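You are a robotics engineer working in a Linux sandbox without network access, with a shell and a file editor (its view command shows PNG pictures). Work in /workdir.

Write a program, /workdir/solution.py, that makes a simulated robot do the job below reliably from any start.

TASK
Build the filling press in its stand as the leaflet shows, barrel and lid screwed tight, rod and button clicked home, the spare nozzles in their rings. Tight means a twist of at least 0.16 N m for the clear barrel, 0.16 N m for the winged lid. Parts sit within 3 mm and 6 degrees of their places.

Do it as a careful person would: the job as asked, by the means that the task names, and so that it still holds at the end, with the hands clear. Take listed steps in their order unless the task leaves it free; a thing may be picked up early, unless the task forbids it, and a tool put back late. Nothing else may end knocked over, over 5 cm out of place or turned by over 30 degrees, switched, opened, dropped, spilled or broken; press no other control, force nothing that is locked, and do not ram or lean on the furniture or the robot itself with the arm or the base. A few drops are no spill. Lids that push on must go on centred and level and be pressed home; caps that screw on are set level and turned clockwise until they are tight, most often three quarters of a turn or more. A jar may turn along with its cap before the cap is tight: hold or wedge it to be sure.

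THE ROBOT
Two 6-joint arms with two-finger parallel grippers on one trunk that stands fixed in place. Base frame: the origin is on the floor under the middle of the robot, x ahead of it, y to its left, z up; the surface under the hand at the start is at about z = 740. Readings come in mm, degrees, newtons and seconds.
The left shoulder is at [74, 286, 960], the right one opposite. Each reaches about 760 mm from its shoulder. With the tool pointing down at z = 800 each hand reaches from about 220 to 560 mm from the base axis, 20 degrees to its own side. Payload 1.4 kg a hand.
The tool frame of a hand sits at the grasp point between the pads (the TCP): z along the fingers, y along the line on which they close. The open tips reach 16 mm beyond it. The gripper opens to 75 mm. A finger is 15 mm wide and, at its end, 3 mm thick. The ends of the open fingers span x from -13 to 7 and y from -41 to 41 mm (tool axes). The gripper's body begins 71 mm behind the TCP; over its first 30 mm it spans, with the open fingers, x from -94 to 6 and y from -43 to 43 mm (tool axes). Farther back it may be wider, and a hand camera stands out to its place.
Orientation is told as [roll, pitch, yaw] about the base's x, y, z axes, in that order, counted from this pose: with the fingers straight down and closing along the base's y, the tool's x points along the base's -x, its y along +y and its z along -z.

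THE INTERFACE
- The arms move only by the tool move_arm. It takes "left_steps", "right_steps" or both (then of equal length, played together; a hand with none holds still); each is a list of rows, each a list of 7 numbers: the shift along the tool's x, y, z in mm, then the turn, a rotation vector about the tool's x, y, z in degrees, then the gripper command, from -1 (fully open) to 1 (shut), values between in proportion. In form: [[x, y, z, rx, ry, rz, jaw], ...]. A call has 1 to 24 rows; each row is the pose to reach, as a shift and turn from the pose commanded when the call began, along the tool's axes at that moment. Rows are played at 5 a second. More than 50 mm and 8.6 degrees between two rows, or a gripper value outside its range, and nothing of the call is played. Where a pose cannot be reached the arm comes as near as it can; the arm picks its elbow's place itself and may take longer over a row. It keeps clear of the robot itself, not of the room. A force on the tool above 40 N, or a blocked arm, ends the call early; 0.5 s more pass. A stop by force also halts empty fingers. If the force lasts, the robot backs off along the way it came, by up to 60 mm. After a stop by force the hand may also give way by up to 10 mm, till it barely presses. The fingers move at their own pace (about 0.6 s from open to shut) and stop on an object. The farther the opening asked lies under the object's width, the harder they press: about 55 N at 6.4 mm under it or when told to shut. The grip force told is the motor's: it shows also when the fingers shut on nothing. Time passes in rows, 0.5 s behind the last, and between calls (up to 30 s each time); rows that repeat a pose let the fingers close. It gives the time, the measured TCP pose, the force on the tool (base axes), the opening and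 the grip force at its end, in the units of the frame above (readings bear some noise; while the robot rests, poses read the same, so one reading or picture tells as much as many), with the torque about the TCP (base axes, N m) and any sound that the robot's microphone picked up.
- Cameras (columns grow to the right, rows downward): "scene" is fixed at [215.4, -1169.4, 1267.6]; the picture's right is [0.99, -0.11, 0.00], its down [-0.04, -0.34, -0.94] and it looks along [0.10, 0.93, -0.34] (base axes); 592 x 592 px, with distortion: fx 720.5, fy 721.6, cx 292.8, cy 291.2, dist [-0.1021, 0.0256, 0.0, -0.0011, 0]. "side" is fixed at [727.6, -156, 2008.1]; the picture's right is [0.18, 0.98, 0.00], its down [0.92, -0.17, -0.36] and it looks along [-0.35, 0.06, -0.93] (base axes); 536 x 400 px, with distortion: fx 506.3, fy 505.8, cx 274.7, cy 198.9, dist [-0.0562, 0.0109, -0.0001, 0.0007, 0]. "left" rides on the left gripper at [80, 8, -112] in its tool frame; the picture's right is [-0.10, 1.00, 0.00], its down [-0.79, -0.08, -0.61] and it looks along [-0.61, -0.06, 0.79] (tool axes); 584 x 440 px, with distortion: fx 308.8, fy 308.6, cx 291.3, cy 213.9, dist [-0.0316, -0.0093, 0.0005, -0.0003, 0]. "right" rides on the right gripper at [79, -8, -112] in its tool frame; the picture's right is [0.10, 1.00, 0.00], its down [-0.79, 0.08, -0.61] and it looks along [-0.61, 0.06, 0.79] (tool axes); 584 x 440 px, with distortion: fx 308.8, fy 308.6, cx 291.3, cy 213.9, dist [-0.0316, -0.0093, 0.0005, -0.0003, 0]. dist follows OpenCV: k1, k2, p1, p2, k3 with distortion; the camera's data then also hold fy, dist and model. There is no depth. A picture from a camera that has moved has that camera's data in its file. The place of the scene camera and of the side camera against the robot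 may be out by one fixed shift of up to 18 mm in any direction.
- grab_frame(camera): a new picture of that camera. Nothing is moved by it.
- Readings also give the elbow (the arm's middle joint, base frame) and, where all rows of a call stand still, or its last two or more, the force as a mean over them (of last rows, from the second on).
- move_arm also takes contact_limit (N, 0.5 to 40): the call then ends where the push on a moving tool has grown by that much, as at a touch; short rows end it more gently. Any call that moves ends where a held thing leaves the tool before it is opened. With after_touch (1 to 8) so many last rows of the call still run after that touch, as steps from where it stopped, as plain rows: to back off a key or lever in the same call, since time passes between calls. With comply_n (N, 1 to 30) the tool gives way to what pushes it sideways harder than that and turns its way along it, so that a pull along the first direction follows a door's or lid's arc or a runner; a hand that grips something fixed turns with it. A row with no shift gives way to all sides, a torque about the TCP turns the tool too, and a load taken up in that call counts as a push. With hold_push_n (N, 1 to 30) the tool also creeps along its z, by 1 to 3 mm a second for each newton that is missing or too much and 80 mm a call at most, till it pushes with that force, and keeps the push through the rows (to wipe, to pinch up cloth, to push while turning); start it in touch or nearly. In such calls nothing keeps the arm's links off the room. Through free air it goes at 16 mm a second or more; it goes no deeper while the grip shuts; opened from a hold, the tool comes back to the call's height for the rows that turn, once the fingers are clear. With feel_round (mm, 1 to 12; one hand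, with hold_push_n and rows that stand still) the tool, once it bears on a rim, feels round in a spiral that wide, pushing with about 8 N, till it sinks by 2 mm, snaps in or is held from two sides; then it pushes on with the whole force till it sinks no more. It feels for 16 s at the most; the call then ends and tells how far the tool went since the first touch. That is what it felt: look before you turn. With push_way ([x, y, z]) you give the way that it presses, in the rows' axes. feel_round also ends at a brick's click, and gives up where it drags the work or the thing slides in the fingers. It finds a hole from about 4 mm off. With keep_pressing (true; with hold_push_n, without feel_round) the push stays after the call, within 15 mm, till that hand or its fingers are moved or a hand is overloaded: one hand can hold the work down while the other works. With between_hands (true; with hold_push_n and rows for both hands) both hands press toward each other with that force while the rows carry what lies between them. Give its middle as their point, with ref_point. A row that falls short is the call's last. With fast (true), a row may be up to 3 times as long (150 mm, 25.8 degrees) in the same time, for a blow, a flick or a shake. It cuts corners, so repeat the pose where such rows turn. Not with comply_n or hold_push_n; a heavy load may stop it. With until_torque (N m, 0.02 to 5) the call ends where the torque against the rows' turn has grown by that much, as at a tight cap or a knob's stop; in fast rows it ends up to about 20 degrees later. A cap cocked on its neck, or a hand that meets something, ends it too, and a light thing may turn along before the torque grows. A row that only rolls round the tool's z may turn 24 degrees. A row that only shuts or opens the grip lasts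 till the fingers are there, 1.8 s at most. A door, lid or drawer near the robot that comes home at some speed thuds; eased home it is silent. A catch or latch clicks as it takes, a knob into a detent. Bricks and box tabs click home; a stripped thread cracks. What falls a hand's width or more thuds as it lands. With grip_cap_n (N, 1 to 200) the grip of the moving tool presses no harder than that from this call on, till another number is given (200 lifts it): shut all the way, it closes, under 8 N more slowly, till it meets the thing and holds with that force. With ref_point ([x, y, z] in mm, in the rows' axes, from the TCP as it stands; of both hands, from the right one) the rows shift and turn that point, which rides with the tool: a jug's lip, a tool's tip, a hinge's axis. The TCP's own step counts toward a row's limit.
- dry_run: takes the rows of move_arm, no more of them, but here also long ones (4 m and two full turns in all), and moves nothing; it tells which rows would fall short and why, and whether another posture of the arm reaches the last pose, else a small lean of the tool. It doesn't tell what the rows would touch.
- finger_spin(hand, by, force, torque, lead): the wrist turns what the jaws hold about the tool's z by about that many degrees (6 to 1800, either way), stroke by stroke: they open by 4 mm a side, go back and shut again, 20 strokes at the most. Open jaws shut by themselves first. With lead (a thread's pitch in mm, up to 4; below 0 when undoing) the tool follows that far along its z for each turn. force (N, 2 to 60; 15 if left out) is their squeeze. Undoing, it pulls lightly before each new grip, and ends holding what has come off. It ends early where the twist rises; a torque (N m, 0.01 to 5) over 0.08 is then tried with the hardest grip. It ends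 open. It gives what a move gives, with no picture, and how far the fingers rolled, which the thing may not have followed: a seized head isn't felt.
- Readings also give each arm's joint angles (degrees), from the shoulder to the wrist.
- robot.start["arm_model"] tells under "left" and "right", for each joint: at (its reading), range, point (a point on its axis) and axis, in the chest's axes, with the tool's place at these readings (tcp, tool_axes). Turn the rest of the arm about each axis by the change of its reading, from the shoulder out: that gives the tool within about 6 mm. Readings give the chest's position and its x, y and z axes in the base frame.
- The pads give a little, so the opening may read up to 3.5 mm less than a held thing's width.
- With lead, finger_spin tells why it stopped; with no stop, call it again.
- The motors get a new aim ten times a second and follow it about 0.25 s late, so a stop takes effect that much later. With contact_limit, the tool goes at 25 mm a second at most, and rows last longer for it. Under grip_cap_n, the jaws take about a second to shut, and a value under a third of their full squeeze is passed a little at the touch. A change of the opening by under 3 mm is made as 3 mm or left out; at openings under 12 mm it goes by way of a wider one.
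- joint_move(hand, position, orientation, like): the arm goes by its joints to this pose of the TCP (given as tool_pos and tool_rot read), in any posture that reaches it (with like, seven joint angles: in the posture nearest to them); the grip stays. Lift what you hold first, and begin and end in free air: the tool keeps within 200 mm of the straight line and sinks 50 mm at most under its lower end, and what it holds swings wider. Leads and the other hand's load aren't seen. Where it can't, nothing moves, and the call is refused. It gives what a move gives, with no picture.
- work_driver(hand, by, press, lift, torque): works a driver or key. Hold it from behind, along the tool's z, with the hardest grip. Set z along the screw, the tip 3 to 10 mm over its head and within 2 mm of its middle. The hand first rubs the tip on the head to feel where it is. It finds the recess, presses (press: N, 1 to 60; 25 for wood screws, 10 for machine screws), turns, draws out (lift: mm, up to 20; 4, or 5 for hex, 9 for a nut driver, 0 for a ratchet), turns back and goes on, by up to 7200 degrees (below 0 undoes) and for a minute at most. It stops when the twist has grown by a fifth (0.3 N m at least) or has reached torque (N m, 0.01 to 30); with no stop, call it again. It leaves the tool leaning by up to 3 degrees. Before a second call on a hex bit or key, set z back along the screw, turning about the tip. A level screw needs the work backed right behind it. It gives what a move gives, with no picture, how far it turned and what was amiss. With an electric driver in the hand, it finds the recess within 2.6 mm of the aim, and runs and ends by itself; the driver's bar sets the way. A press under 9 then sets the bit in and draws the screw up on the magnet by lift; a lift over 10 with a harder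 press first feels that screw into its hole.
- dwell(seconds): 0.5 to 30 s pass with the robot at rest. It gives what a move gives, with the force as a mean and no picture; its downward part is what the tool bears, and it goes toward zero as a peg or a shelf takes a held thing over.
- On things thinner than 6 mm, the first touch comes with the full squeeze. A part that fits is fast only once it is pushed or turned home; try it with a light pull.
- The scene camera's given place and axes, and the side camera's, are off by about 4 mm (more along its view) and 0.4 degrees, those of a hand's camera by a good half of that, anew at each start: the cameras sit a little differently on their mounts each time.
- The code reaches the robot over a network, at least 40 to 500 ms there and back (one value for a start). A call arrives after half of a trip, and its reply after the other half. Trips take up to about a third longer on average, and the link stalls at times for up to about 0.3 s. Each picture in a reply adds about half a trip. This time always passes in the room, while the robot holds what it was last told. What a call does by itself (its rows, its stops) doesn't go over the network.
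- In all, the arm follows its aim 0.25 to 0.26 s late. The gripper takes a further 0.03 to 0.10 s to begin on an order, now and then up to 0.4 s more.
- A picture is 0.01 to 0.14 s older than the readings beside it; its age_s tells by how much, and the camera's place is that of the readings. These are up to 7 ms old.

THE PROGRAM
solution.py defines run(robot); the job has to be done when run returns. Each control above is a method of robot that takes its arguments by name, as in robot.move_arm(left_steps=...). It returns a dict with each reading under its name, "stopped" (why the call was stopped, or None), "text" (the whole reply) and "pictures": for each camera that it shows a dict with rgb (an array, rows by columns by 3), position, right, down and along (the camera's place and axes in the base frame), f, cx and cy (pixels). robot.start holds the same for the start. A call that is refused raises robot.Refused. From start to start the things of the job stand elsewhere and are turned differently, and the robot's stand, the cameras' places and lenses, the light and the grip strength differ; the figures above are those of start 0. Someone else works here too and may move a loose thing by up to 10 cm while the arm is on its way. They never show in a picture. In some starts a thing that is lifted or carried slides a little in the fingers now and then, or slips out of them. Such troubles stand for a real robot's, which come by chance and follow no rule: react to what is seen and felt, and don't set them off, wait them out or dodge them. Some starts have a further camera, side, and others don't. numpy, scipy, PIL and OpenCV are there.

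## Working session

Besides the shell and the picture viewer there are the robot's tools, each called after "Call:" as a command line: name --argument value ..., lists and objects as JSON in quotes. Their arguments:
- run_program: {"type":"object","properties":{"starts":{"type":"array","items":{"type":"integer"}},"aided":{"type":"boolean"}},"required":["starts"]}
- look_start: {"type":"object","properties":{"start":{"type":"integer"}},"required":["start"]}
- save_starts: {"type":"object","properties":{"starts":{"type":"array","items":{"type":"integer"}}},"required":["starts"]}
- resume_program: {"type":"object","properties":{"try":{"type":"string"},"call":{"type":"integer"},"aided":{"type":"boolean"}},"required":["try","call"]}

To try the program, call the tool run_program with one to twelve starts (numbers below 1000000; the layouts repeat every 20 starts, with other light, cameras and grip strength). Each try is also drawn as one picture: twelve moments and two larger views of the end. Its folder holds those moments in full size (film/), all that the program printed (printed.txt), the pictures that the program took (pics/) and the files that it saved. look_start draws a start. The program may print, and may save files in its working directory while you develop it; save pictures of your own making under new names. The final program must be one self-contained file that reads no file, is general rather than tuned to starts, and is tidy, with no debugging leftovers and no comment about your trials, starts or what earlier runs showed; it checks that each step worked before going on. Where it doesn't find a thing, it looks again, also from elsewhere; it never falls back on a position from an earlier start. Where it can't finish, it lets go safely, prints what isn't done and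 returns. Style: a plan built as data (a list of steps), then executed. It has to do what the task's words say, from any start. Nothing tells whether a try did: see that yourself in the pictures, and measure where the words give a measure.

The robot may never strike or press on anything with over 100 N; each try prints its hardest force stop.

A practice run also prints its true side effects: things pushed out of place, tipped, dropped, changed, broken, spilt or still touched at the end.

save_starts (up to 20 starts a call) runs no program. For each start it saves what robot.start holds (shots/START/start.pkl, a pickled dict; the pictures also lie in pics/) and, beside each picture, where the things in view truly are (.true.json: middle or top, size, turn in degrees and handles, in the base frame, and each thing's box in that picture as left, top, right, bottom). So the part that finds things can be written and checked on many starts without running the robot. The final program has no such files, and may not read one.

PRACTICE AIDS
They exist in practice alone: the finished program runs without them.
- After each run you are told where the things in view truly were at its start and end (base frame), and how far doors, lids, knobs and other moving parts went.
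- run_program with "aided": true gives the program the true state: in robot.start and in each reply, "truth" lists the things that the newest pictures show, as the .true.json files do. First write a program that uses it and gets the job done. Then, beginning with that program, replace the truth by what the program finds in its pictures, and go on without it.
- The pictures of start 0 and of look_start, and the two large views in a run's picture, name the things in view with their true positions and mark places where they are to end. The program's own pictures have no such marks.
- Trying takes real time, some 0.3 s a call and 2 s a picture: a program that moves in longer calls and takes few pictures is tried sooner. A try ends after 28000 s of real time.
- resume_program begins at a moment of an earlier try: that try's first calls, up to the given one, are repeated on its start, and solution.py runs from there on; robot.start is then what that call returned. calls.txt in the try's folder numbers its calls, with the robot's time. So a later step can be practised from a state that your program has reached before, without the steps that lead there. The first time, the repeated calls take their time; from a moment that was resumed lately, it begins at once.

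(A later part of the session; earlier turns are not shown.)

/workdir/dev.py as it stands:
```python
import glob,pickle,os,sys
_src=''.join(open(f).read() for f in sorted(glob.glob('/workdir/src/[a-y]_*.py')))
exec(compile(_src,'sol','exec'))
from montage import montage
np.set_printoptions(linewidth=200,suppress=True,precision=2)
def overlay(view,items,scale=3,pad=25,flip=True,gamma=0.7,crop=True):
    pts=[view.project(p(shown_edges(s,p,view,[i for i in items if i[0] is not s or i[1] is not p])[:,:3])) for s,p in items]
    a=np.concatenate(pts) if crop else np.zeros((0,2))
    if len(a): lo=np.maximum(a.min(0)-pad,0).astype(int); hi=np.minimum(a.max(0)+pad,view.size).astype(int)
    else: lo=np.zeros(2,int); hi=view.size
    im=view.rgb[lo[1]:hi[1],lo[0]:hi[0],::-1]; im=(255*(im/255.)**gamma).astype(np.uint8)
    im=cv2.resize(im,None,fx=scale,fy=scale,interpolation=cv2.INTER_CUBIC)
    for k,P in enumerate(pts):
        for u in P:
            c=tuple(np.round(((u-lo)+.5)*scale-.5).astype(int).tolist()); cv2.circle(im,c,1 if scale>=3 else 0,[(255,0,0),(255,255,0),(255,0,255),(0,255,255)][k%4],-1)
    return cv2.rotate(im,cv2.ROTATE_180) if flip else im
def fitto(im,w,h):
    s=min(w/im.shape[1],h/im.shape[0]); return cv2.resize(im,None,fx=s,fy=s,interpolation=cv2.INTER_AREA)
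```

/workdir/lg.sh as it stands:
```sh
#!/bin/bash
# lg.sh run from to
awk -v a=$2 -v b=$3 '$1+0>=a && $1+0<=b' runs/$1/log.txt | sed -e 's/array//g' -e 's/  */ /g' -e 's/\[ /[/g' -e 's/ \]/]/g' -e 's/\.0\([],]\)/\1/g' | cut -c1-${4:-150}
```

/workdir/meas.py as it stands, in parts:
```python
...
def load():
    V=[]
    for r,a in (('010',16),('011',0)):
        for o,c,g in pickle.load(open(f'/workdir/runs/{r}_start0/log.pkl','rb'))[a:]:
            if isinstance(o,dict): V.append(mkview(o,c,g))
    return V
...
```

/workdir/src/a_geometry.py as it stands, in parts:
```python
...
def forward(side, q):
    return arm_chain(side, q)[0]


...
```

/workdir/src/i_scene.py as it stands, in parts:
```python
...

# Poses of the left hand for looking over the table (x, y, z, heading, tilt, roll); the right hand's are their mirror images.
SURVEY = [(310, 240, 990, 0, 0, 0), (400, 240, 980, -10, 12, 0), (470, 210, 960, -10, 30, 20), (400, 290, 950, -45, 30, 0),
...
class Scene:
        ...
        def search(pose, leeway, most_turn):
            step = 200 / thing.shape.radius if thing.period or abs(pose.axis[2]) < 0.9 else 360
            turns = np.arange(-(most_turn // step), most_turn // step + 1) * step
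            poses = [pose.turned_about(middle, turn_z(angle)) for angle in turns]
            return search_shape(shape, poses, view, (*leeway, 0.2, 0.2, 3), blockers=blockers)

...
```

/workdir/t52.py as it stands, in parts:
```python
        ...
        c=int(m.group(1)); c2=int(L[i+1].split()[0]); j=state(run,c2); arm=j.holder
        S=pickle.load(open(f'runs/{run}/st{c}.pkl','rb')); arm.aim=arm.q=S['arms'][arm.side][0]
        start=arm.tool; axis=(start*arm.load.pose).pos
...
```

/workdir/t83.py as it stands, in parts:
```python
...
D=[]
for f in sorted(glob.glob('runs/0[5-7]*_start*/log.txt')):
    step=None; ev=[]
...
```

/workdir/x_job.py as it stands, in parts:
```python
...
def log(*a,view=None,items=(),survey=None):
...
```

```bash
cd /workdir && ./lg.sh 073_start184 335 350 200; echo; ./lg.sh 073_start184 500 600 220| grep "turned\|follows\|check"; echo; ./lg.sh 074_start144 919 1000 170 | head -60; sed -n '/^JOINT_MIN/,/^def arm_chain/p' src/a_geometry.py | head -40; grep -n "def joint_margins" -A6 src/a_geometry.py
```

```text
335 ===== screw_tight barrel
339 slid? 0.75 0.76 [0.34 -0.28 -1.38 0.02 0.41 0.06]
339 in hand 0.76 320 [-2.37 -0.08 -0.41 0.02 -0.96 -0.11]
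343 glance 0 80
343 measure stand 0.83 472 [0.18 2.79 -1.12 -0.19 0.04 0.43] 0.83
343 refined 0.76 157 [-0.6 -1.11 -0.26]
346 over at [2.4 8.9 18.6] lean [-0.3 0.1] yaw -0.0 F [-0. -0. 0.5]
347 touch at [4.2 12.5 8.8] lean [0.6 -0.2] yaw -0.0 F [1.2 -0.4 -2.]

527 turned 75 left -5 [0.24 0.25 0.26 0.22 0.22 0.07 0.32 0.25 0.37 0.22 0.25 0.38 0.26 0.44] ([667, 38, 765], [740, 790], -95, 0) ([670, 77, 838], [787, 888], 138, 1)
550 turned 22 left -27 [0.43 0.42 0.48 0.42 0.45 0.82 0.95] ([667, 38, 765], [740, 790], -95, 0) ([670, 78, 837], [787, 887], 121, 0)
555 check barrel 0.74 254 [-0.71 -1.42 -1.6 0.22 1.39 -1.27]

919 ===== screw_tight lid
920 turned 0 left 3 [] ([667, 38, 765], [740, 790], -95, 0) ([669, 77, 888], [876, 901], -82, 1)
923 stroke right 70 3.5
931 measure lid 0.85 275 [4.88 4.35 0.79 0.31 0.36 -0.02] 0.69
933 >> stopped in row 2 (right hand): the force on the tool passed its limit at 40 N (the readings are from after the stop); the commanded pose is now the measured one
933 TROUBLE the right arm did not get there: stopped in row 2 (right hand): the force on the tool passed its limit at 40 N (the readings are from after the stop); the com
937 >> stopped in row 2 (right hand): the force on the tool passed its limit at 40 N (the readings are from after the stop); the commanded pose is now the measured one
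937 TROUBLE the right arm did not get there: stopped in row 2 (right hand): the force on the tool passed its limit at 40 N (the readings are from after the stop); the com
942 stroke right 70 3.5
946 measure lid 0.85 282 [8.34 3.24 0.72 0.12 0.38 -1.64] 0.85
948 >> stopped in row 3 (right hand): the force on the tool passed its limit at 40 N (the readings are from after the stop); the commanded pose is now the measured one
948 TROUBLE the right arm did not get there: stopped in row 3 (right hand): the force on the tool passed its limit at 40 N (the readings are from after the stop); the com
953 stroke right 70 3.5
957 measure lid 0.84 193 [3.58 3.8 1.13 0.28 0.29 1.5] 0.84
967 off 0 [1.66 0.53 7.93 0.52 -0.68 0.14] [0.19 0.36 -0.37] [0.12 -0.1 0.82 -0.07 0.15 -0.29]
967 TROUBLE the fingers did not get round the lid
972 stroke right 70 3.5
976 measure lid 0.89 266 [6.79 2.76 0.7 0.35 0.47 -0.07] 0.66
979 >> stopped in row 3 (right hand): the force on the tool passed its limit at 40 N (the readings are from after the stop); the commanded pose is now the measured one
979 TROUBLE the right arm did not get there: stopped in row 3 (right hand): the force on the tool passed its limit at 40 N (the readings are from after the stop); the com
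979 Traceback (most recent call last):
JOINT_MIN = np.array([-148, -88, 22, -88, 2, -118.0])
JOINT_MAX = np.array([173, 118, 175, 88, 178, 118.0])
JOINT_STIFFNESS = np.array([80, 80, 80, 10.5, 10.5, 10.5]) * np.pi / 180  # N m per degree
SHOULDER_OUT, UPPER_ARM, FOREARM, FOREARM_OFFSET, WRIST = 20.0, 264.0, 245.0, 60.0, 74.0
TCP_FROM_WRIST = np.array([44.2, 0, 166.3])
LINK_MASSES = np.array([1.2, 1.0, 0.45, 0.9])


def arm_base(side):
    return np.array([60.0, 300.0 * SIDES[side], 960.0])


def read_pose(reply, side):
    turn = Rotation.from_euler("xyz", reply[f"{side}_tool_rot"], degrees=True).as_matrix()
    return Pose(reply[f"{side}_tool_pos"], turn @ TOOL_DOWN)


def tool_axes(heading, tilt):
    """Fingers closing level, tilted from straight down toward the heading, the camera behind them."""
    return turn_z(heading) @ turn_y(-tilt) @ TOOL_DOWN


def arm_chain(side, q):
191:def joint_margins(q):
192-    return np.minimum(q - JOINT_MIN, JOINT_MAX - q)
193-
194-
```

```bash
cd /workdir && cat > t84.py <<'E'
from t21 import *
import re
for f in sorted(glob.glob('runs/0[5-7]*_start*/log.txt')):
    run=f.split('/')[1]; last=''
    for l in open(f):
        if 'passed its limit' in l and '>>' in l:
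            c=l.split()[0]; side='left' if 'left hand' in l else 'right'
            S=pickle.load(open(f'runs/{run}/st{c}.pkl','rb')); aim,op,load=S['arms'][side]
            print(run,c,side,re.search(r'row \d+|$',l).group(0),aim.round(0),forward(side,aim).pos.round(0),load and load[0],'|',re.sub(' +',' ',last.strip())[:50])
        if '>>' not in l: last=l
E
python3 t84.py
```

```text
052_start64 850 left row 4 [ 31.  74.  23.  46. 140.  46.] [648.  70. 883.] None | 847 measure lid 0.87 289 [ 3.64 -1.22 -2.12 -0.07 
053_start64 850 left row 4 [ 31.  71.  25.  45. 140.  46.] [650.  69. 899.] None | 849 play 3 from [ 31.2 75.2 12.6 49.5 141.1 46.2] 
058_start84 168 right row 8 [ 12.  83.  23.  27.  71. -25.] [ 717. -121.  791.] None | 165 measure ring 0.85 418 [ 6.07 1.88 -1.24 0.05 0
061_start72 1469 right row 4 [ 21.  14. 148.   5.  81. -39.] [ 286. -214.  760.] None | 1467 measure rod 0.84 200 [ 3.22 3.15 -2.36 -0.04 
072_start144 803 left row 7 [  8.  69.  27.  37.  25. -46.] [660.  83. 946.] None | 800 turned 100 left 582 [0.01 0.2 0.07] ([667.0, 3
072_start144 809 left row 3 [  8.  69.  27.  41.  26. -45.] [649.  85. 941.] None | 808 stroke left 60 3.5
072_start144 1065 left  [20. 65. 13. 55. 90.  0.] [655.  83. 987.] None | 1061 6 N at [ 1.8 -2.9 -1. ] lean [-0.2 -0. ] yaw 
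072_start164 174 right row 2 [ 12.  82.  25.  24.  71. -25.] [ 721. -122.  794.] ring | 173 let down [494.02 -46.57 760.59] 35 lean 4
074_start144 933 right row 2 [ 24.  75.  22.  17.  50. -15.] [658.  75. 928.] None | 931 measure lid 0.85 275 [ 4.88 4.35 0.79 0.31 0.3
074_start144 937 right row 2 [ 24.  77.  23.  18.  51. -15.] [654.  74. 902.] None | 933 TROUBLE the right arm did not get there: stopp
074_start144 948 right row 3 [ 24.  77.  23.  16.  52. -14.] [661.  72. 903.] None | 946 measure lid 0.85 282 [ 8.34 3.24 0.72 0.12 0.3
074_start144 979 right row 3 [ 24.  76.  22.  17.  50. -16.] [656.  75. 924.] None | 976 measure lid 0.89 266 [ 6.79 2.76 0.7 0.35 0.47
```

```bash
cd /workdir && ls && cat mk.sh && wc -l src/*.py && cat x_r73.py
```

```text
bak
dev.py
dry.npy
e47.py
e48.py
e49.py
e50.py
e51.py
e52.py
e53.py
e54.py
e55.py
e56.py
e57.py
e58.py
e59.py
e60.py
e61.py
e62.py
e63.py
e64.py
e65.py
e66.py
ed.py
final.py
kin.py
lay.py
lays.pkl
lg.sh
lib0.py
lib1.py
lib2.py
log.txt
meas.py
mk.sh
mont.py
montage.py
o1.txt
o1_old.txt
o2.txt
o2_old.txt
pics
runs
sfm.py
shots
showv.py
solution.py
src
start0
surv.py
t1.py
t10.py
t11.py
t12.py
t13.py
t14.py
t15.py
t16.py
t17.py
t18.py
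t19.py
t2.py
t20.py
t21.py
t22.py
t23.py
t24.py
t25.py
t26.py
t27.py
t28.py
t29.py
t3.py
t30.py
t31.py
t32.py
t33.py
t34.py
t35.py
t36.py
t37.py
t38.py
t39.py
t4.py
t40.py
t41.py
t42.py
t43.py
t44.py
t45.py
t46.py
t47.py
t48.py
t49.py
t5.py
t50.py
t51.py
t52.py
t53.py
t54.py
t55.py
t56.py
t57.py
t58.py
t59.py
t6.py
t60.py
t61.py
t62.py
t63.py
t64.py
t65.py
t66.py
t67.py
t68.py
t69.py
t7.py
t70.py
t71.py
t72.py
t73.py
t74.py
t75.py
t76.py
t77.py
t78.py
t79.py
t8.py
t80.py
t81.py
t82.py
t83.py
t84.py
t9.py
v
x_aided.py
x_drop.py
x_drop2.py
x_drop3.py
x_e1.py
x_four.py
x_fric.py
x_job.py
x_r73.py
x_resume.py
x_run.py
x_survey.py
#!/bin/bash
cat /workdir/src/[a-y]_*.py "$@" > /workdir/solution.py
   194 src/a_geometry.py
   175 src/b_shapes.py
   173 src/c_views.py
   108 src/d_parts.py
   196 src/e_calibration.py
   171 src/f_arm.py
   371 src/g_space.py
   165 src/h_find.py
   295 src/i_scene.py
   628 src/j_job.py
  2476 total
def run(robot):
    t=robot.dwell(seconds=0.5)['time_s']
    name,call,n=('072_start144',919,1) if t>1200 else ('072_start184',335,1)
    go_on(restore(robot,name,call),n)
```

```bash
cd /workdir && cp bak/final_069.py solution.py && cat src/j_job.py | head -330
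```

```text
# ---------------------------------------------------------------- the job

@dataclass
class Seat:
    """A part's place in the stand's frame, and heights counted from that place."""
    x: float
    z: float
    above: float         # where the part is brought to first
    rims: tuple          # where it may catch on its way down
    rests: float         # where it comes to rest, or is let go if it drops
    drops: bool = False  # whether it falls the rest of the way
    cap: bool = False    # whether it goes over what is there, not into it
    turn: float = 0.0    # how far it is turned from its place as it is put on
    ahead: float = 0.0   # how much farther from the hand's camera the hole lies than it seems to
    gauge: float = 0.0   # a rim beside the hole, on which it is first set down to feel how low it hangs
    trial: bool = False  # whether it only goes on to try the thread


THREAD, MM_PER_DEGREE = 6.0, 3 / 360
SEATS = {"green nozzle": Seat(RING_XS["green nozzle"], 20, above=38, rims=(), rests=1, drops=True),
         "pink nozzle": Seat(RING_XS["pink nozzle"], 20, above=38, rims=(), rests=1, drops=True),
         "ring": Seat(POCKET_X, 44, above=32, rims=(6,), rests=0),
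         "yellow nozzle": Seat(POCKET_X, 23, above=50, rims=(), rests=17, drops=True),
         "barrel": Seat(POCKET_X, 47, above=38, rims=(12,), rests=THREAD, gauge=14),
         "piston": Seat(POCKET_X, 61, above=106, rims=(86,), rests=77, drops=True),
         "rod": Seat(POCKET_X, 72.7, above=86, rims=(11,), rests=1.5, ahead=3),
         "lid": Seat(POCKET_X, 136, above=56, rims=(33, 23, 11), rests=THREAD, cap=True, turn=3),
         "button": Seat(POCKET_X, 171, above=30, rims=(9.5,), rests=1.5, cap=True)}
LID_TRIAL = replace(SEATS["lid"], above=42, rims=(11,), gauge=11, trial=True)

PLAN = [("set_in", "green nozzle"),
        ("set_in", "pink nozzle"),
        ("set_in", "ring"),
        ("set_in", "yellow nozzle"),
        ("screw_tight", "barrel"),
        ("try_thread", "lid"),
        ("set_in", "piston"),
        ("click_home", "rod"),
        ("screw_tight", "lid"),
        ("click_home", "button")]
TURNING_OVER = [("turn_over", "barrel"), ("screw_tight", "barrel"), ("try_thread", "lid")]

ATTEMPTS = 8
OFFSETS = (0, 2.5, -2.5, 0, 5, -5)  # how far ahead of its hole a part is lowered, try after try
LIGHT_PUSH, FIRM_PUSH = 3.0, 5.0
TURNING_PUSH = 8.0  # keeps the ring flat in its pocket
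MOST_DRIFT = 6.0    # how far a part that sinks deep into the barrel may draw it aside
SEARCHES = ((3, 0.7, 0), (5, 1.2, 1.5), (3, 1.5, 4))  # lean, sideways force and radius of each round of feeling for a hole
CLICK_PUSHES = (6, 10, 14, 17, 20, 24)
RISING_TWIST, TIGHT_TWIST = 0.3, 0.5  # as the joints show them, with 0.1 to 0.25 of friction
STALL = 0.35                          # how much twist beyond tight, summed over readings in a row, makes sure of it
LAST_TURN = 70.0                      # how far before the thread's end the firm grip takes over
OVERRUN = 22.0                        # how far beyond it a part is turned between two looks at the stand
THREAD_TURN, THREAD_DOUBT = 735.0, 40.0  # how far a tight part is turned back till it comes free
TRIAL_TURNS = (30, -15)               # a thread that has taken lets go only after it has been turned in and out again


class Job(Scene):
    """Takes the parts and fits them."""

    def __init__(self, robot):
        super().__init__(robot)
        self.to_do, self.offsets = list(PLAN), None

    @property
    def holder(self):
        return next((arm for arm in self.arms.values() if arm.load), None)

    # ------------------------------------------------------------ taking and putting down

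    def allowed(self, grasp):
        if clearance(stack([grasp.tool]), hand_balls(grasp.opening), TRUNK, floor=0)[0] > 50:
            return True
        self.make_way(grasp.arm)
        return grasp.arm.may_descend(grasp.tool, grasp.rise, grasp.opening)

    def choose_carry(self, thing, goal):
        """A grasp, if there is any, and the site to carry the part to."""
        for _ in range(4):
            grasp, destination = self.space.next_carry(thing, goal)
            if not grasp:
                break
            if self.allowed(grasp):
                return grasp, destination
            self.space.failures.append(grasp)
        return next(filter(self.allowed, self.space.loose_grasps(thing)[:100]), None), None

    def reach_over(self, grasp):
        """Brings the open hand above the grasp and takes a picture. The grasp counts as failed till the fingers hold the part."""
        self.space.failures.append(grasp)
        grasp.arm.opening = grasp.opening
        return self.look_at_close(grasp.arm, grasp.tool.shifted(Z * grasp.rise))

    def close_on(self, thing, pose, grasp):
        arm, tool = grasp.arm, pose * grasp.pose
        tool = tool.shifted(Z * max(pose(thing.shape.corners)[:, 2].min() + 1.5 - tool(FINGER_ENDS)[:, 2].min(), 0))
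        for up, tolerance in ((grasp.rise, 6), (20, 3), (0, 1.3)):
            if up < grasp.rise or length((arm.tool.pos - tool.pos)[:2]) > tolerance:
                arm.settle_at(tool.shifted(Z * up), tolerance)
                if length(arm.tool.pos - tool.pos - Z * up) > tolerance + 4:
                    log("  off", up, tool.step_to(arm.tool), arm.exerted(arm.tool.pos)[:3], arm.aim - arm.q)
                    raise Trouble(f"the fingers did not get round the {thing.name}")
        before = tool.step_to(arm.tool)[:3] #DEV
        arm.grip(thing.force)
        log("  grip", before, tool.step_to(arm.tool)[:3], arm.width)
        held = arm.tool.inverse * pose
        held = held.shifted(-Y * held(Z * grasp.pose(GRIP_POINT)[2])[1])
        arm.load, thing.pose = Load(thing, grasp.hold, held, held), None
        if not arm.holding:
            raise Trouble(f"the fingers missed the {thing.name}")
        self.space.failures.pop()

    def take(self, thing, goal):
        """Picks the part up and gives the site to carry it to: the goal, a place for a new grasp, or None for any free spot."""
        for _ in range(8):
            grasp, destination = self.choose_carry(thing, goal)
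            if not grasp:
                self.drag(thing)
                continue
            log("take", thing.name, grasp.arm.side, "tilt", round(bearing([abs(grasp.pose.axis[2]), grasp.pose.rot[2, 0] * -1])), grasp.hold.fingertips, grasp.hold.from_below, thing.pose.pos,
                "to goal" if destination is goal else destination and ("relay", destination.pose.pos, upright(destination.pose)))
            thing.pose = grasp.site.pose
            pose = self.measure_loose(thing, self.reach_over(grasp))
            if not pose or length((pose.pos - grasp.site.pose.pos)[:2]) > 7:
                self.space.failures.pop()
            elif grasp.arm.reaches(pose * grasp.pose):
                self.close_on(thing, pose, grasp)
                grasp.arm.move_to(grasp.arm.tool.shifted((pose.axis if upright(pose) else Z) * grasp.site.rise))
                self.measure_load(grasp.arm, grasp.arm.look())
                return destination
        raise Trouble(f"the {thing.name} is never where it was seen")

    def measure_loose(self, thing, view):
        """The pose of a loose part as the view shows it; if it doesn't, the part is looked for and None is given."""
        pose = self.measure(thing, view, FAINT_MATCH if thing.confirmed else GOOD_MATCH)
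        thing.confirmed = False
        if not pose:
            self.locate(thing, thing.pose.pos)
        return pose

    def drag(self, thing):
        """Draws a part that the fingers cannot get round to a better place, with the shut fingertips resting on it."""
        choice = self.space.best_drag(thing)
        if not choice:
            self.locate(thing, thing.pose.pos)
            raise Trouble(f"the {thing.name} lies where no hand can get at it")
        (arm, tool, shift), planned = choice, thing.pose
        log("drag", thing.name, arm.side, tool.pos, round(angle_between(tool.axis, -Z)), shift)
        arm.opening = 0.0
        pose = self.measure_loose(thing, self.look_at_close(arm, tool.shifted(Z * 35)))
        if pose:
            tool = tool.shifted(pose.pos - planned.pos)
            arm.settle_at(tool.shifted(Z * 8), 2)
            arm.move_to(tool.shifted(-Z * 8), pace=3)
            start = arm.loaded_tool()
            arm.play([arm.pressing_aim(start.shifted(step), start(FINGERTIP) + step, -Z * FIRM_PUSH)
                      for step in np.linspace(0, shift, 20)])
            log("  dragged", tool.step_to(start)[:3], start.step_to(arm.loaded_tool())[:3], SPY.tr(thing.name))
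            arm.move_to(arm.tool.shifted(Z * 35))
            thing.pose = thing.pose.shifted(shift)
            self.locate(thing, thing.pose.pos)

    def let_go(self, arm, site):
        load = arm.load
        load.thing.pose, arm.load = arm.tool * load.pose, None
        arm.open_to(site.opening(load.hold))
        arm.move_to(arm.tool.shifted(Z * max(site.rise, load.hold.rise)))

    def put_down(self, arm, site=None):
        """Sets the load on the table, at the site if the hand can get there."""
        thing = arm.load.thing
        if not site or np.isinf(self.space.placing(arm, site)[1]):
            sites = [] if arm.load.hold.loose else self.space.waysides(thing)
            site = min(sites, key=lambda s: self.space.placing(arm, s)[1], default=None)
            if not site or np.isinf(self.space.placing(arm, site)[1]):
                return self.let_down(arm)
        self.measure_load(arm, self.look_at_close(arm, self.space.placing(arm, site)[0].shifted(Z * 30)))
        tool = nearest_placing(arm, site)
        arm.move_to(tool.shifted(Z * 6))
        arm.move_to(tool.shifted(-Z * 2), pace=4)
        log("  put down", tool.step_to(arm.tool))
        self.let_go(arm, site)
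        thing.pose = settled(thing, thing.pose)

    def let_down(self, arm):
        """Lets the load go just over the table, and looks how it has come to rest."""
        thing, tool = arm.load.thing, self.space.letting_down(arm)
        if not tool:
            raise Trouble(f"there is no place to put the {thing.name} down")
        log("  let down", tool.pos, round(angle_between(tool.axis, -Z)), "lean", round(angle_between((tool * arm.load.pose).axis, Z)))
        self.travel(arm, tool.shifted(Z * 30))
        arm.settle_at(tool, 2)
        self.let_go(arm, Site(tool))
        self.locate(thing, thing.pose.pos)

    def reverse(self, thing):
        """Puts the held part down and from now on takes its other end for the top."""
        thing.top_known = True
        self.put_down(self.holder)
        thing.pose = end_for_end(thing.shape, thing.pose)

    def fetch(self, thing, goal):
        """Ends with the part in a hand, in a grasp that suits the goal."""
        for _ in range(6):
            destination = goal if self.holder else self.take(thing, goal)
            if destination is goal and self.suits(self.holder, goal):
                return self.holder
            self.put_down(self.holder, destination if destination is not goal else None)
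        raise Trouble(f"no grasp on the {thing.name} suits its seat")

    def suits(self, arm, goal):
        load = arm.load
        fingertips = load.pose.inverse(FINGER_ENDS)[:, 2].min()
        too_low = load.thing.stands_well and fingertips < load.hold.fingertips - 3
        return not too_low and not load.hold.loose and np.isfinite(self.space.placing(arm, goal)[1])

    # ------------------------------------------------------------ bringing a part into its hole

    def site(self, thing, seat, height, rise):
        touching = [self.stand] + [other for other, place in self.seated.items() if place.pos[0] == seat.x]
        return Site(self.stand.pose * Pose([seat.x, 0, seat.z + height]), rise, tuple(touching), play=20 if seat.rests == THREAD else 12,
                    lean_effort=3 if thing.shape is BARREL else 1.5, turn_step=60 if thing.shape is RING else 15)

    def entry(self, thing, seat):
        """The site at which the hand is lowest while it brings the part."""
        site = self.site(thing, seat, seat.rests, seat.above - seat.rests)
        if seat is SEATS["lid"]:  # the thread is two turns long, so the wings end as they begin: best along the stand
            return replace(site, askew_effort=14)
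        return replace(site, swing=TRIAL_TURNS) if seat.trial else site

    def note_seated(self, thing, height):
        """Notes that the part is in its hole, so far above its seat."""
        seat, pose = SEATS[thing.name], thing.pose or self.holder.tool * self.holder.load.pose
        self.seated[thing] = self.brought[thing] = Pose([seat.x, 0, seat.z + height], turn_z(pose.yaw - self.stand.pose.yaw))
        thing.pose = thing.pose and self.stand.pose * self.seated[thing]

    def height(self, thing):
        return self.seated[thing].pos[2] - SEATS[thing.name].z

    def insert(self, thing, seat):
        """Brings the part into its hole, where the hand still holds it, and gives the height that it gets down to."""
        for _ in OFFSETS:
            site = self.entry(thing, seat)
            arm = self.fetch(thing, site)
            tool = self.space.placing(arm, site)[0].shifted(Z * site.rise)
            view = self.look_at_close(arm, tool) if length(tool.step_to(arm.tool)) > 8 else arm.look()
            self.measure_load(arm, view)
            place = self.measure_stand(view) * Pose([seat.x, 0, seat.z])
            if not self.suits(arm, self.entry(thing, seat)):
                continue
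            tool = nearest_placing(arm, replace(site, pose=place * Pose(rot=turn_z(seat.turn))))
            ahead = np.cross(tool.rot[:, 1], Z) * (seat.ahead + next(self.offsets))
            height = self.lower(arm, seat, place, tool.shifted(ahead))
            if height is not None:
                return height
            arm.play([arm.q])
            arm.move_to(tool.shifted(Z * seat.above))
        raise Trouble(f"the {thing.name} does not go into its hole")

    def lower(self, arm, seat, place, tool):
        """Lowers the load past each rim; tool is the pose that has it seated. Gives the height it gets to, or None if it sticks."""
        def height():
            return (place.inverse * arm.loaded_tool() * arm.load.pose).pos[2]

        def touch(pose, rim, depth=5):
            arm.settle_at(pose.shifted(Z * (rim + 5)))
            report(arm, place, "over")
            arm.move_to(pose.shifted(Z * (rim - depth)), pace=3)
            report(arm, place, "touch")

        arm.settle_at(tool.shifted(Z * (seat.above - 6)), 1.5)
        if seat.gauge:
            beside = tool.shifted(np.cross(tool.rot[:, 1], Z) * 10)
            touch(beside, seat.gauge, 5 if seat.cap else 11)
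            tool, place, beside = (pose.shifted(Z * (height() - seat.gauge)) for pose in (tool, place, beside))
            arm.move_to(beside.shifted(Z * (seat.gauge + 12)))

        def gets_below(level):
            """Feels for the hole for as long as the load stands above this height."""
            for search in SEARCHES:
                if height() > level:
                    self.feel(arm, tool.shifted(Z * (height() - 2)), place(Z * (height() - 2)), seat, *search)
                    report(arm, place, "rocked")
            return height() < level

        for rim, below in zip(seat.rims, (*seat.rims[1:], seat.rests)):
            level = rim - min(3.5, (rim - below) / 2)
            if height() > level:
                touch(tool, rim)
            if height() > rim + 6 or not gets_below(level):
                return None
        if seat.rims:
            tool = tool.shifted(np.clip(arm.loaded_tool().pos - tool.pos, -2, 2) * [1, 1, 0])
        if seat.drops:
            arm.settle_at(tool.shifted(Z * min(seat.rests + 12, height())))
            arm.move_to(tool.shifted(Z * seat.rests), pace=4)
        else:
            self.push(arm, LIGHT_PUSH)
            if height() > seat.rests + 4.5 and gets_below(seat.rests + 4.5):
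                self.push(arm, LIGHT_PUSH)
        report(arm, place, "down")
        if seat.trial and height() > seat.rests / 2:
            self.feel(arm, arm.loaded_tool(), place(Z * height()), seat, 2, 0, 0)
            self.push(arm, FIRM_PUSH)
            report(arm, place, "shaken down")
        return height() if height() < seat.rests + 4.5 else None

    def feel(self, arm, tool, point, seat, lean, drag, radius):
        """Rocks the load round under a light push, drawing it the way that hooks its lowest edge behind the rim."""
        angles = np.arange(0, 541, 30)
        push = np.clip(MOST_DRIFT / arm.drift(tool, point), LIGHT_PUSH / 2, LIGHT_PUSH) if seat.drops else LIGHT_PUSH
        aims = []
        for angle, share in zip(angles, np.minimum(1, np.minimum(angles, angles[-1] - angles) / 90)):
            way = turn_z(angle + (90 if seat.cap else -90))[:, 0] * share
            rocked = tool.turned_about(point, rotation(turn_z(angle)[:, 0] * lean * share)).shifted(way * radius)
            aims.append(arm.pressing_aim(rocked, point, way * drag - Z * push * min(1, (angle + 30) / 90)))
        arm.play(aims)

    def push(self, arm, *forces):
        """Presses the load straight down where it is, with one force after the other."""
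        part = arm.loaded_tool() * arm.load.pose
        tool = arm.loaded_tool().turned_about(part.pos, turn_onto(part.axis, Z))
        arm.press([arm.pressing_aim(tool, part.pos, -Z * force) for force in np.repeat(forces, 2)])

    # ------------------------------------------------------------ parts that are in their holes

    def take_seated(self, thing, turn, firm=True):
        """Grips a part that is in its hole, so that as much as can be of this clockwise turn is in reach."""
        for _ in range(6):
            site = replace(self.site(thing, SEATS[thing.name], 0, 40), pose=thing.pose)
```

```bash
cd /workdir && sed -n 331,640p src/j_job.py
```

```text
            grasp = self.space.best_stroke(thing, site, turn, firm)
            if not grasp:
                break
            log("  stroke", grasp.arm.side, round(angle_between(grasp.pose.axis, -Z)), grasp.hold.fingertips)
            view = self.reach_over(grasp)
            pose = thing.shape is LID and not self.lean and self.measure(thing, view, GOOD_MATCH, turn=45)
            if pose:
                self.note_seated(thing, self.height(thing) + wrap(pose.yaw - site.pose.yaw) * MM_PER_DEGREE)
            else:
                stand = self.measure_stand(view, may_lean=SEATS[thing.name].rests == THREAD)
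                pose = stand * self.seated[thing]
            pose = Pose(pose.pos, turn_z(pose.yaw))
            if abs(wrap(pose.yaw - site.pose.yaw)) > 8:
                self.space.failures.pop()
            elif grasp.arm.reaches(pose * grasp.pose):
                self.close_on(thing, stand * self.place(thing) if self.lean else pose, grasp)
                if self.lean:
                    self.set_upright(grasp.arm, stand)
                return grasp.arm
        raise Trouble(f"no hand can get at the {thing.name}")

    def set_upright(self, arm, stand):
        """Lifts a leaning press by the held part, turns its ring in line with the pocket and lowers it again."""
        load, ring, seat = arm.load, self.things["ring"], SEATS["ring"]
        place = stand * Pose([seat.x, 0, seat.z])
        arm.settle_at((stand * self.seated[load.thing] * load.pose.inverse).shifted(Z * (seat.above - 6)), 2)
        view = arm.look()
        self.measure_load(arm, view)
        hanging = arm.tool * load.pose * self.seated[load.thing].inverse * self.seated[ring]
        fit = search_shape(RING, [hanging * Pose(rot=turn_z(angle)) for angle in range(0, 60, 4)], view, (1.5, 1.5, 1, 0.5, 0.5, 3))
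        log("  hanging", round(fit.match, 2), fit.count, hanging.step_to(fit.pose), SPY.tr("ring"), view=view, items=[(RING, fit.pose)])
        hanging = fit.pose if fit.match > 0.5 else hanging
        turn = (hanging.yaw - place.yaw + 10) % 60 - 10
        held = arm.tool.inverse * hanging
        arm.load = replace(load, pose=held)
        try:
            self.lower(arm, seat, place, Pose(place.pos, turn_z(hanging.yaw - turn)) * held.inverse)
        finally:
            arm.load, self.lean = load, None

    def straighten(self):
        """Sets a leaning press upright; turning it then shows that the pocket holds the ring."""
        if self.holder:
            self.put_down(self.holder)
        thing = next(self.things[name] for name in ("lid", "barrel") if self.things[name] in self.seated)
        height = self.height(thing)
        self.tighten(self.take_seated(thing, 75), warily=True)
        self.release(thing)
        self.note_seated(thing, self.height(thing) if height > 0 else 0.0)

    def release(self, thing):
        arm, seat = self.holder, SEATS[thing.name]
        if not seat.drops:
            arm.play([arm.q])
        self.let_go(arm, self.site(thing, seat, 0, 29 if thing.shape is PISTON else 40))
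        self.note_seated(thing, self.height(thing))
        return arm

    def thread_poses(self, arm, start, angles):
        axis = (start * arm.load.pose).pos
        return [start.turned_about(axis, turn_z(-angle)).shifted(-Z * angle * MM_PER_DEGREE) for angle in angles]

    def room_to_turn(self, arm, way):
        """How far the arm can turn its seated load: clockwise if way is 1, anticlockwise if it is -1."""
        thing, tools = arm.load.thing, self.thread_poses(arm, arm.loaded_tool(), way * np.arange(5, 211, 5))
        efforts = self.space.efforts(arm, thing, arm.load.hold, stack(tools), self.site(thing, SEATS[thing.name], 0, 40), spare=False)
        return 5.0 * np.cumprod(np.isfinite(efforts)).sum()

    def turn(self, arm, start, first, last, push):
        """Turns the load from one clockwise angle to another, counted from the start, and gives the twist that it then exerts."""
        thing, axis = arm.load.thing, (start * arm.load.pose).pos
        tools = self.thread_poses(arm, start, np.linspace(first, last, 4 + int(abs(last - first) / 6))[1:])
        if thing in self.seated:
            self.seated[thing] = self.seated[thing].moved([0, 0, (first - last) * MM_PER_DEGREE, 0, 0, first - last])
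        while not arm.press([arm.pressing_aim(tool, axis, -Z * push) for tool in tools]) and push > LIGHT_PUSH:
            tools, push = tools[-1:] * 2, push * 0.75
        return -arm.exerted(axis, -Z * push)[5]

    def turns_left(self, thing):
        return self.height(thing) / MM_PER_DEGREE

    def tighten(self, arm, warily):
        """Turns the seated load clockwise as far as the arm can, and tells whether it stalled."""
        thing, start = arm.load.thing, arm.loaded_tool()
        room = min(self.room_to_turn(arm, 1), max(self.turns_left(thing), 0) + OVERRUN)
        angle = twist = excess = 0.0
        all_ = [] #DEV
        while excess < STALL and angle < room:
            running = 0 if warily else self.turns_left(thing) - LAST_TURN
            if running < 1 and arm.load.hold.effort > 1 and angle > 0:
                break
            step = 1.5 if excess else 3 if twist > RISING_TWIST and running < 1 else np.clip(running, 6, 45)
            last = min(angle + step, room)
            twist = self.turn(arm, start, angle, last, TURNING_PUSH)
            angle, excess = last, max(excess + twist - TIGHT_TWIST, 0)
            all_.append(twist) #DEV
        self.robot.grab_frame(camera="scene") if self.turns_left(thing) < 60 else None #DEV
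        log("  turned", round(angle), "left", round(self.turns_left(thing)), np.array(all_), SPY.tr("stand"), SPY.tr(thing.name))
        return excess >= STALL

    def stand_follows(self, thing, arm, heading):
        """Whether the stand has turned from this heading along with the part, which takes more twist than a tight thread."""
        pose = thing.pose
        with contextlib.suppress(Trouble):  # a stand that has turned far is found again all the same
            self.measure_stand(arm.look(), thing, may_lean=True)
        thing.pose = pose
        self.note_seated(thing, self.height(thing))
        log("  follows", wrap(heading - self.stand.pose.yaw), SPY.tr("stand"))
        return wrap(heading - self.stand.pose.yaw) > 4

    def lift_off(self, arm, angles):
        """Turns the load through the angles, which free it from its thread, and lifts it; the rest must stay behind."""
        self.seated.pop(arm.load.thing, None)
        for _ in range(3):
            start = arm.loaded_tool()
            for first, last in zip((0, *angles), angles):
                self.turn(arm, start, first, last, LIGHT_PUSH / 2)
            free = arm.loaded_tool()
            arm.move_to(free.shifted(Z * 35), pace=6)
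            if not self.press_moved(arm.look(), [Pose(Z * 35)]):
                return
            arm.settle_at(free.shifted(Z * 10))
            arm.move_to(free, pace=3)
            self.feel(arm, free, (free * arm.load.pose).pos, SEATS["ring"], *SEARCHES[0])
            angles = TRIAL_TURNS
        raise Trouble(f"the {arm.load.thing.name} does not come off")

    def shown_seated(self, thing, view):
        expected = self.measure_stand(view, without=thing) * self.seated[thing]
        fit = search_shape(thing.shape, [expected], view, (1, 1, 1, 1, 1, 10), blockers=self.blockers(thing, expected))
        log("  check", thing.name, round(fit.match, 2), fit.count, expected.step_to(fit.pose), view=view, items=[(thing.shape, fit.pose)])
        return fit.match > 0.5 and fit.count > 25 and length(fit.pose.pos - expected.pos) < 4 and angle_between(fit.pose.axis, Z) < 6

    def check(self, thing, arm):
        """Makes sure that the part is in its hole, if need be from other sides."""
        if self.shown_seated(thing, arm.look()):
            return
        for view in best_views(thing.pose.pos, self.overview, 3):
            if any(self.shown_seated(thing, v) for v in self.look_from([(view.side, self.calibration.tool(view.side, view.q))])):
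                return
        seat, expected = self.seated.pop(thing), thing.pose
        self.locate(thing, expected.pos)
        if length(thing.pose.pos - expected.pos) > 5 or angle_between(thing.pose.axis, Z) > 6:
            raise Trouble(f"the {thing.name} was not in its seat")
        self.seated[thing], thing.pose = seat, expected

    # ------------------------------------------------------------ the steps of the plan

    def bring(self, thing):
        if thing not in self.seated:
            seat = SEATS[thing.name]
            self.insert(thing, seat)
            self.note_seated(thing, 0.0 if seat.drops else seat.rests)

    def set_in(self, thing):
        self.bring(thing)
        self.check(thing, self.release(thing) if self.holder else min(self.arms.values(), key=lambda arm: arm.parked))

    def try_thread(self, lid):
        """The barrel's ends look alike, but the lid's thread takes on only one: on the other the lid sinks right down."""
        barrel = self.things["barrel"]
        if not barrel.top_known:
            takes = self.insert(lid, LID_TRIAL) > THREAD / 2
            log("  thread takes", takes, SPY.tr("barrel"))
            self.lift_off(self.holder, TRIAL_TURNS)
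            barrel.top_known = True
            if not takes:
                self.to_do[1:1] = TURNING_OVER
        if self.holder:
            self.put_down(self.holder)

    def turn_over(self, thing):
        """Unscrews the part and reverses it."""
        thing.top_known = False
        while thing in self.seated:
            to_go = THREAD_TURN - self.turns_left(thing)
            arm = self.take_seated(thing, -to_go - THREAD_DOUBT)
            room = self.room_to_turn(arm, -1)
            if to_go + THREAD_DOUBT <= room or to_go <= THREAD_DOUBT + 1:
                self.lift_off(arm, (-min(to_go + THREAD_DOUBT, room),))
            else:
                self.turn(arm, arm.loaded_tool(), 0, -min(room, to_go - THREAD_DOUBT), TURNING_PUSH)
                log("  undo", room, "of", to_go)
                self.release(thing)
        if self.holder:
            self.reverse(thing)

    def screw_tight(self, thing):
        """A stall before the thread's end may be the arm's own; it counts only if it comes again in a new grasp."""
        self.bring(thing)
        doubtful, heading = False, self.stand.pose.yaw
        for _ in range(30):
            to_go = self.turns_left(thing)
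            if to_go < -360:
                break
            arm = self.holder or self.take_seated(thing, max(to_go, 0) + 45, doubtful or to_go < LAST_TURN + 10)
            stalled = self.tighten(arm, doubtful)
            self.release(thing)
            left = self.turns_left(thing)
            if stalled and (left < 3 or doubtful and to_go - left < 46) or left < -10 and self.stand_follows(thing, arm, heading):
                self.note_seated(thing, 0.0)
                return self.check(thing, arm)
            doubtful = stalled
        raise Trouble(f"the {thing.name} does not get tight")

    def click_home(self, thing):
        arm = next((arm for arm in self.arms.values() if arm.clicked), None)
        if not arm or thing not in self.seated:
            self.bring(thing)
            arm = self.holder or self.take_seated(thing, 15)
            self.press_home(arm)
            self.release(thing)
        self.note_seated(thing, 0.0)
        self.check(thing, arm)

    def press_home(self, arm):
        thing = arm.load.thing
        for force in CLICK_PUSHES:
            if not arm.clicked:
                self.push(arm, force, force, LIGHT_PUSH)
                report(arm, self.stand.pose * self.seated[thing], f"{force} N")
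        if not arm.clicked:
            del self.seated[thing]
            arm.play([arm.q])
            arm.move_to(arm.tool.shifted(Z * (SEATS[thing.name].above - 40)))
            if thing.mixed_up and thing.shape is ROD:  # only one of its ends clicks
                self.reverse(thing)
            raise Trouble(f"the {thing.name} does not click")

    def recover(self):
        """Gets the hands into free air, and finds a part again that got away."""
        lost = missed = None
        for arm in self.arms.values():
            if arm.parked and not arm.load:
                arm.take_aim()
                continue
            arm.play([arm.q] * 2)
            if arm.load and arm.load.thing in self.seated:
                missed = (arm.load.thing, arm) if arm.width < 5 else None
                self.release(arm.load.thing)
            elif arm.load and not arm.holding:
                lost, arm.load.thing.pose, arm.load = arm.load.thing, arm.tool * arm.load.pose, None
            if not arm.load:
                arm.open_to(arm.width + 12)
            tools = [arm.tool.shifted(Z * up) for up in (50, 30, 15, 0)]
            arm.move_to(next(filter(arm.reaches, tools), arm.tool))
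            arm.take_aim()
        if lost:
            self.locate(lost, lost.pose.pos)
        if missed:
            self.check(*missed)
        if self.lean:
            self.straighten()

    def carry_out(self, action, name):
        self.offsets = itertools.cycle(OFFSETS)
        for arm in self.arms.values():
            arm.heard = ""
        for attempt in range(ATTEMPTS):
            try:
                if attempt:
                    self.recover()
                return getattr(self, action)(self.things[name])
            except (Trouble, self.robot.Refused) as trouble:
                print(f"{name}: {trouble}")
                log("TROUBLE", trouble)
        raise Trouble(f"the {name} could not be fitted")

    def work(self):
        while self.to_do:
            log("=====", *self.to_do[0])
            self.carry_out(*self.to_do[0])
            log("truth", SPY.tr(self.to_do[0][1]))
            self.to_do.pop(0)

    def stand_clear(self):
        if self.holder and self.holder.load.thing in self.seated:
            self.release(self.holder.load.thing)
        elif self.holder:
            self.put_down(self.holder)
        for arm in self.arms.values():
            self.park(arm)


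def run(robot):
    job = Job(robot)
    try:
        job.survey()
        job.work()
        print("The filling press is built.")
    except Exception as trouble:  # whatever went wrong, the hands must let go and draw back
        log(traceback.format_exc())
        print(f"Stopped: {trouble}. Not done: {', '.join(' '.join(step).replace('_', ' ') for step in job.to_do)}.")
    try:
        job.stand_clear()
    except Exception as trouble:
        log(traceback.format_exc())
        print(f"The hands could not be drawn back: {trouble}.")
```

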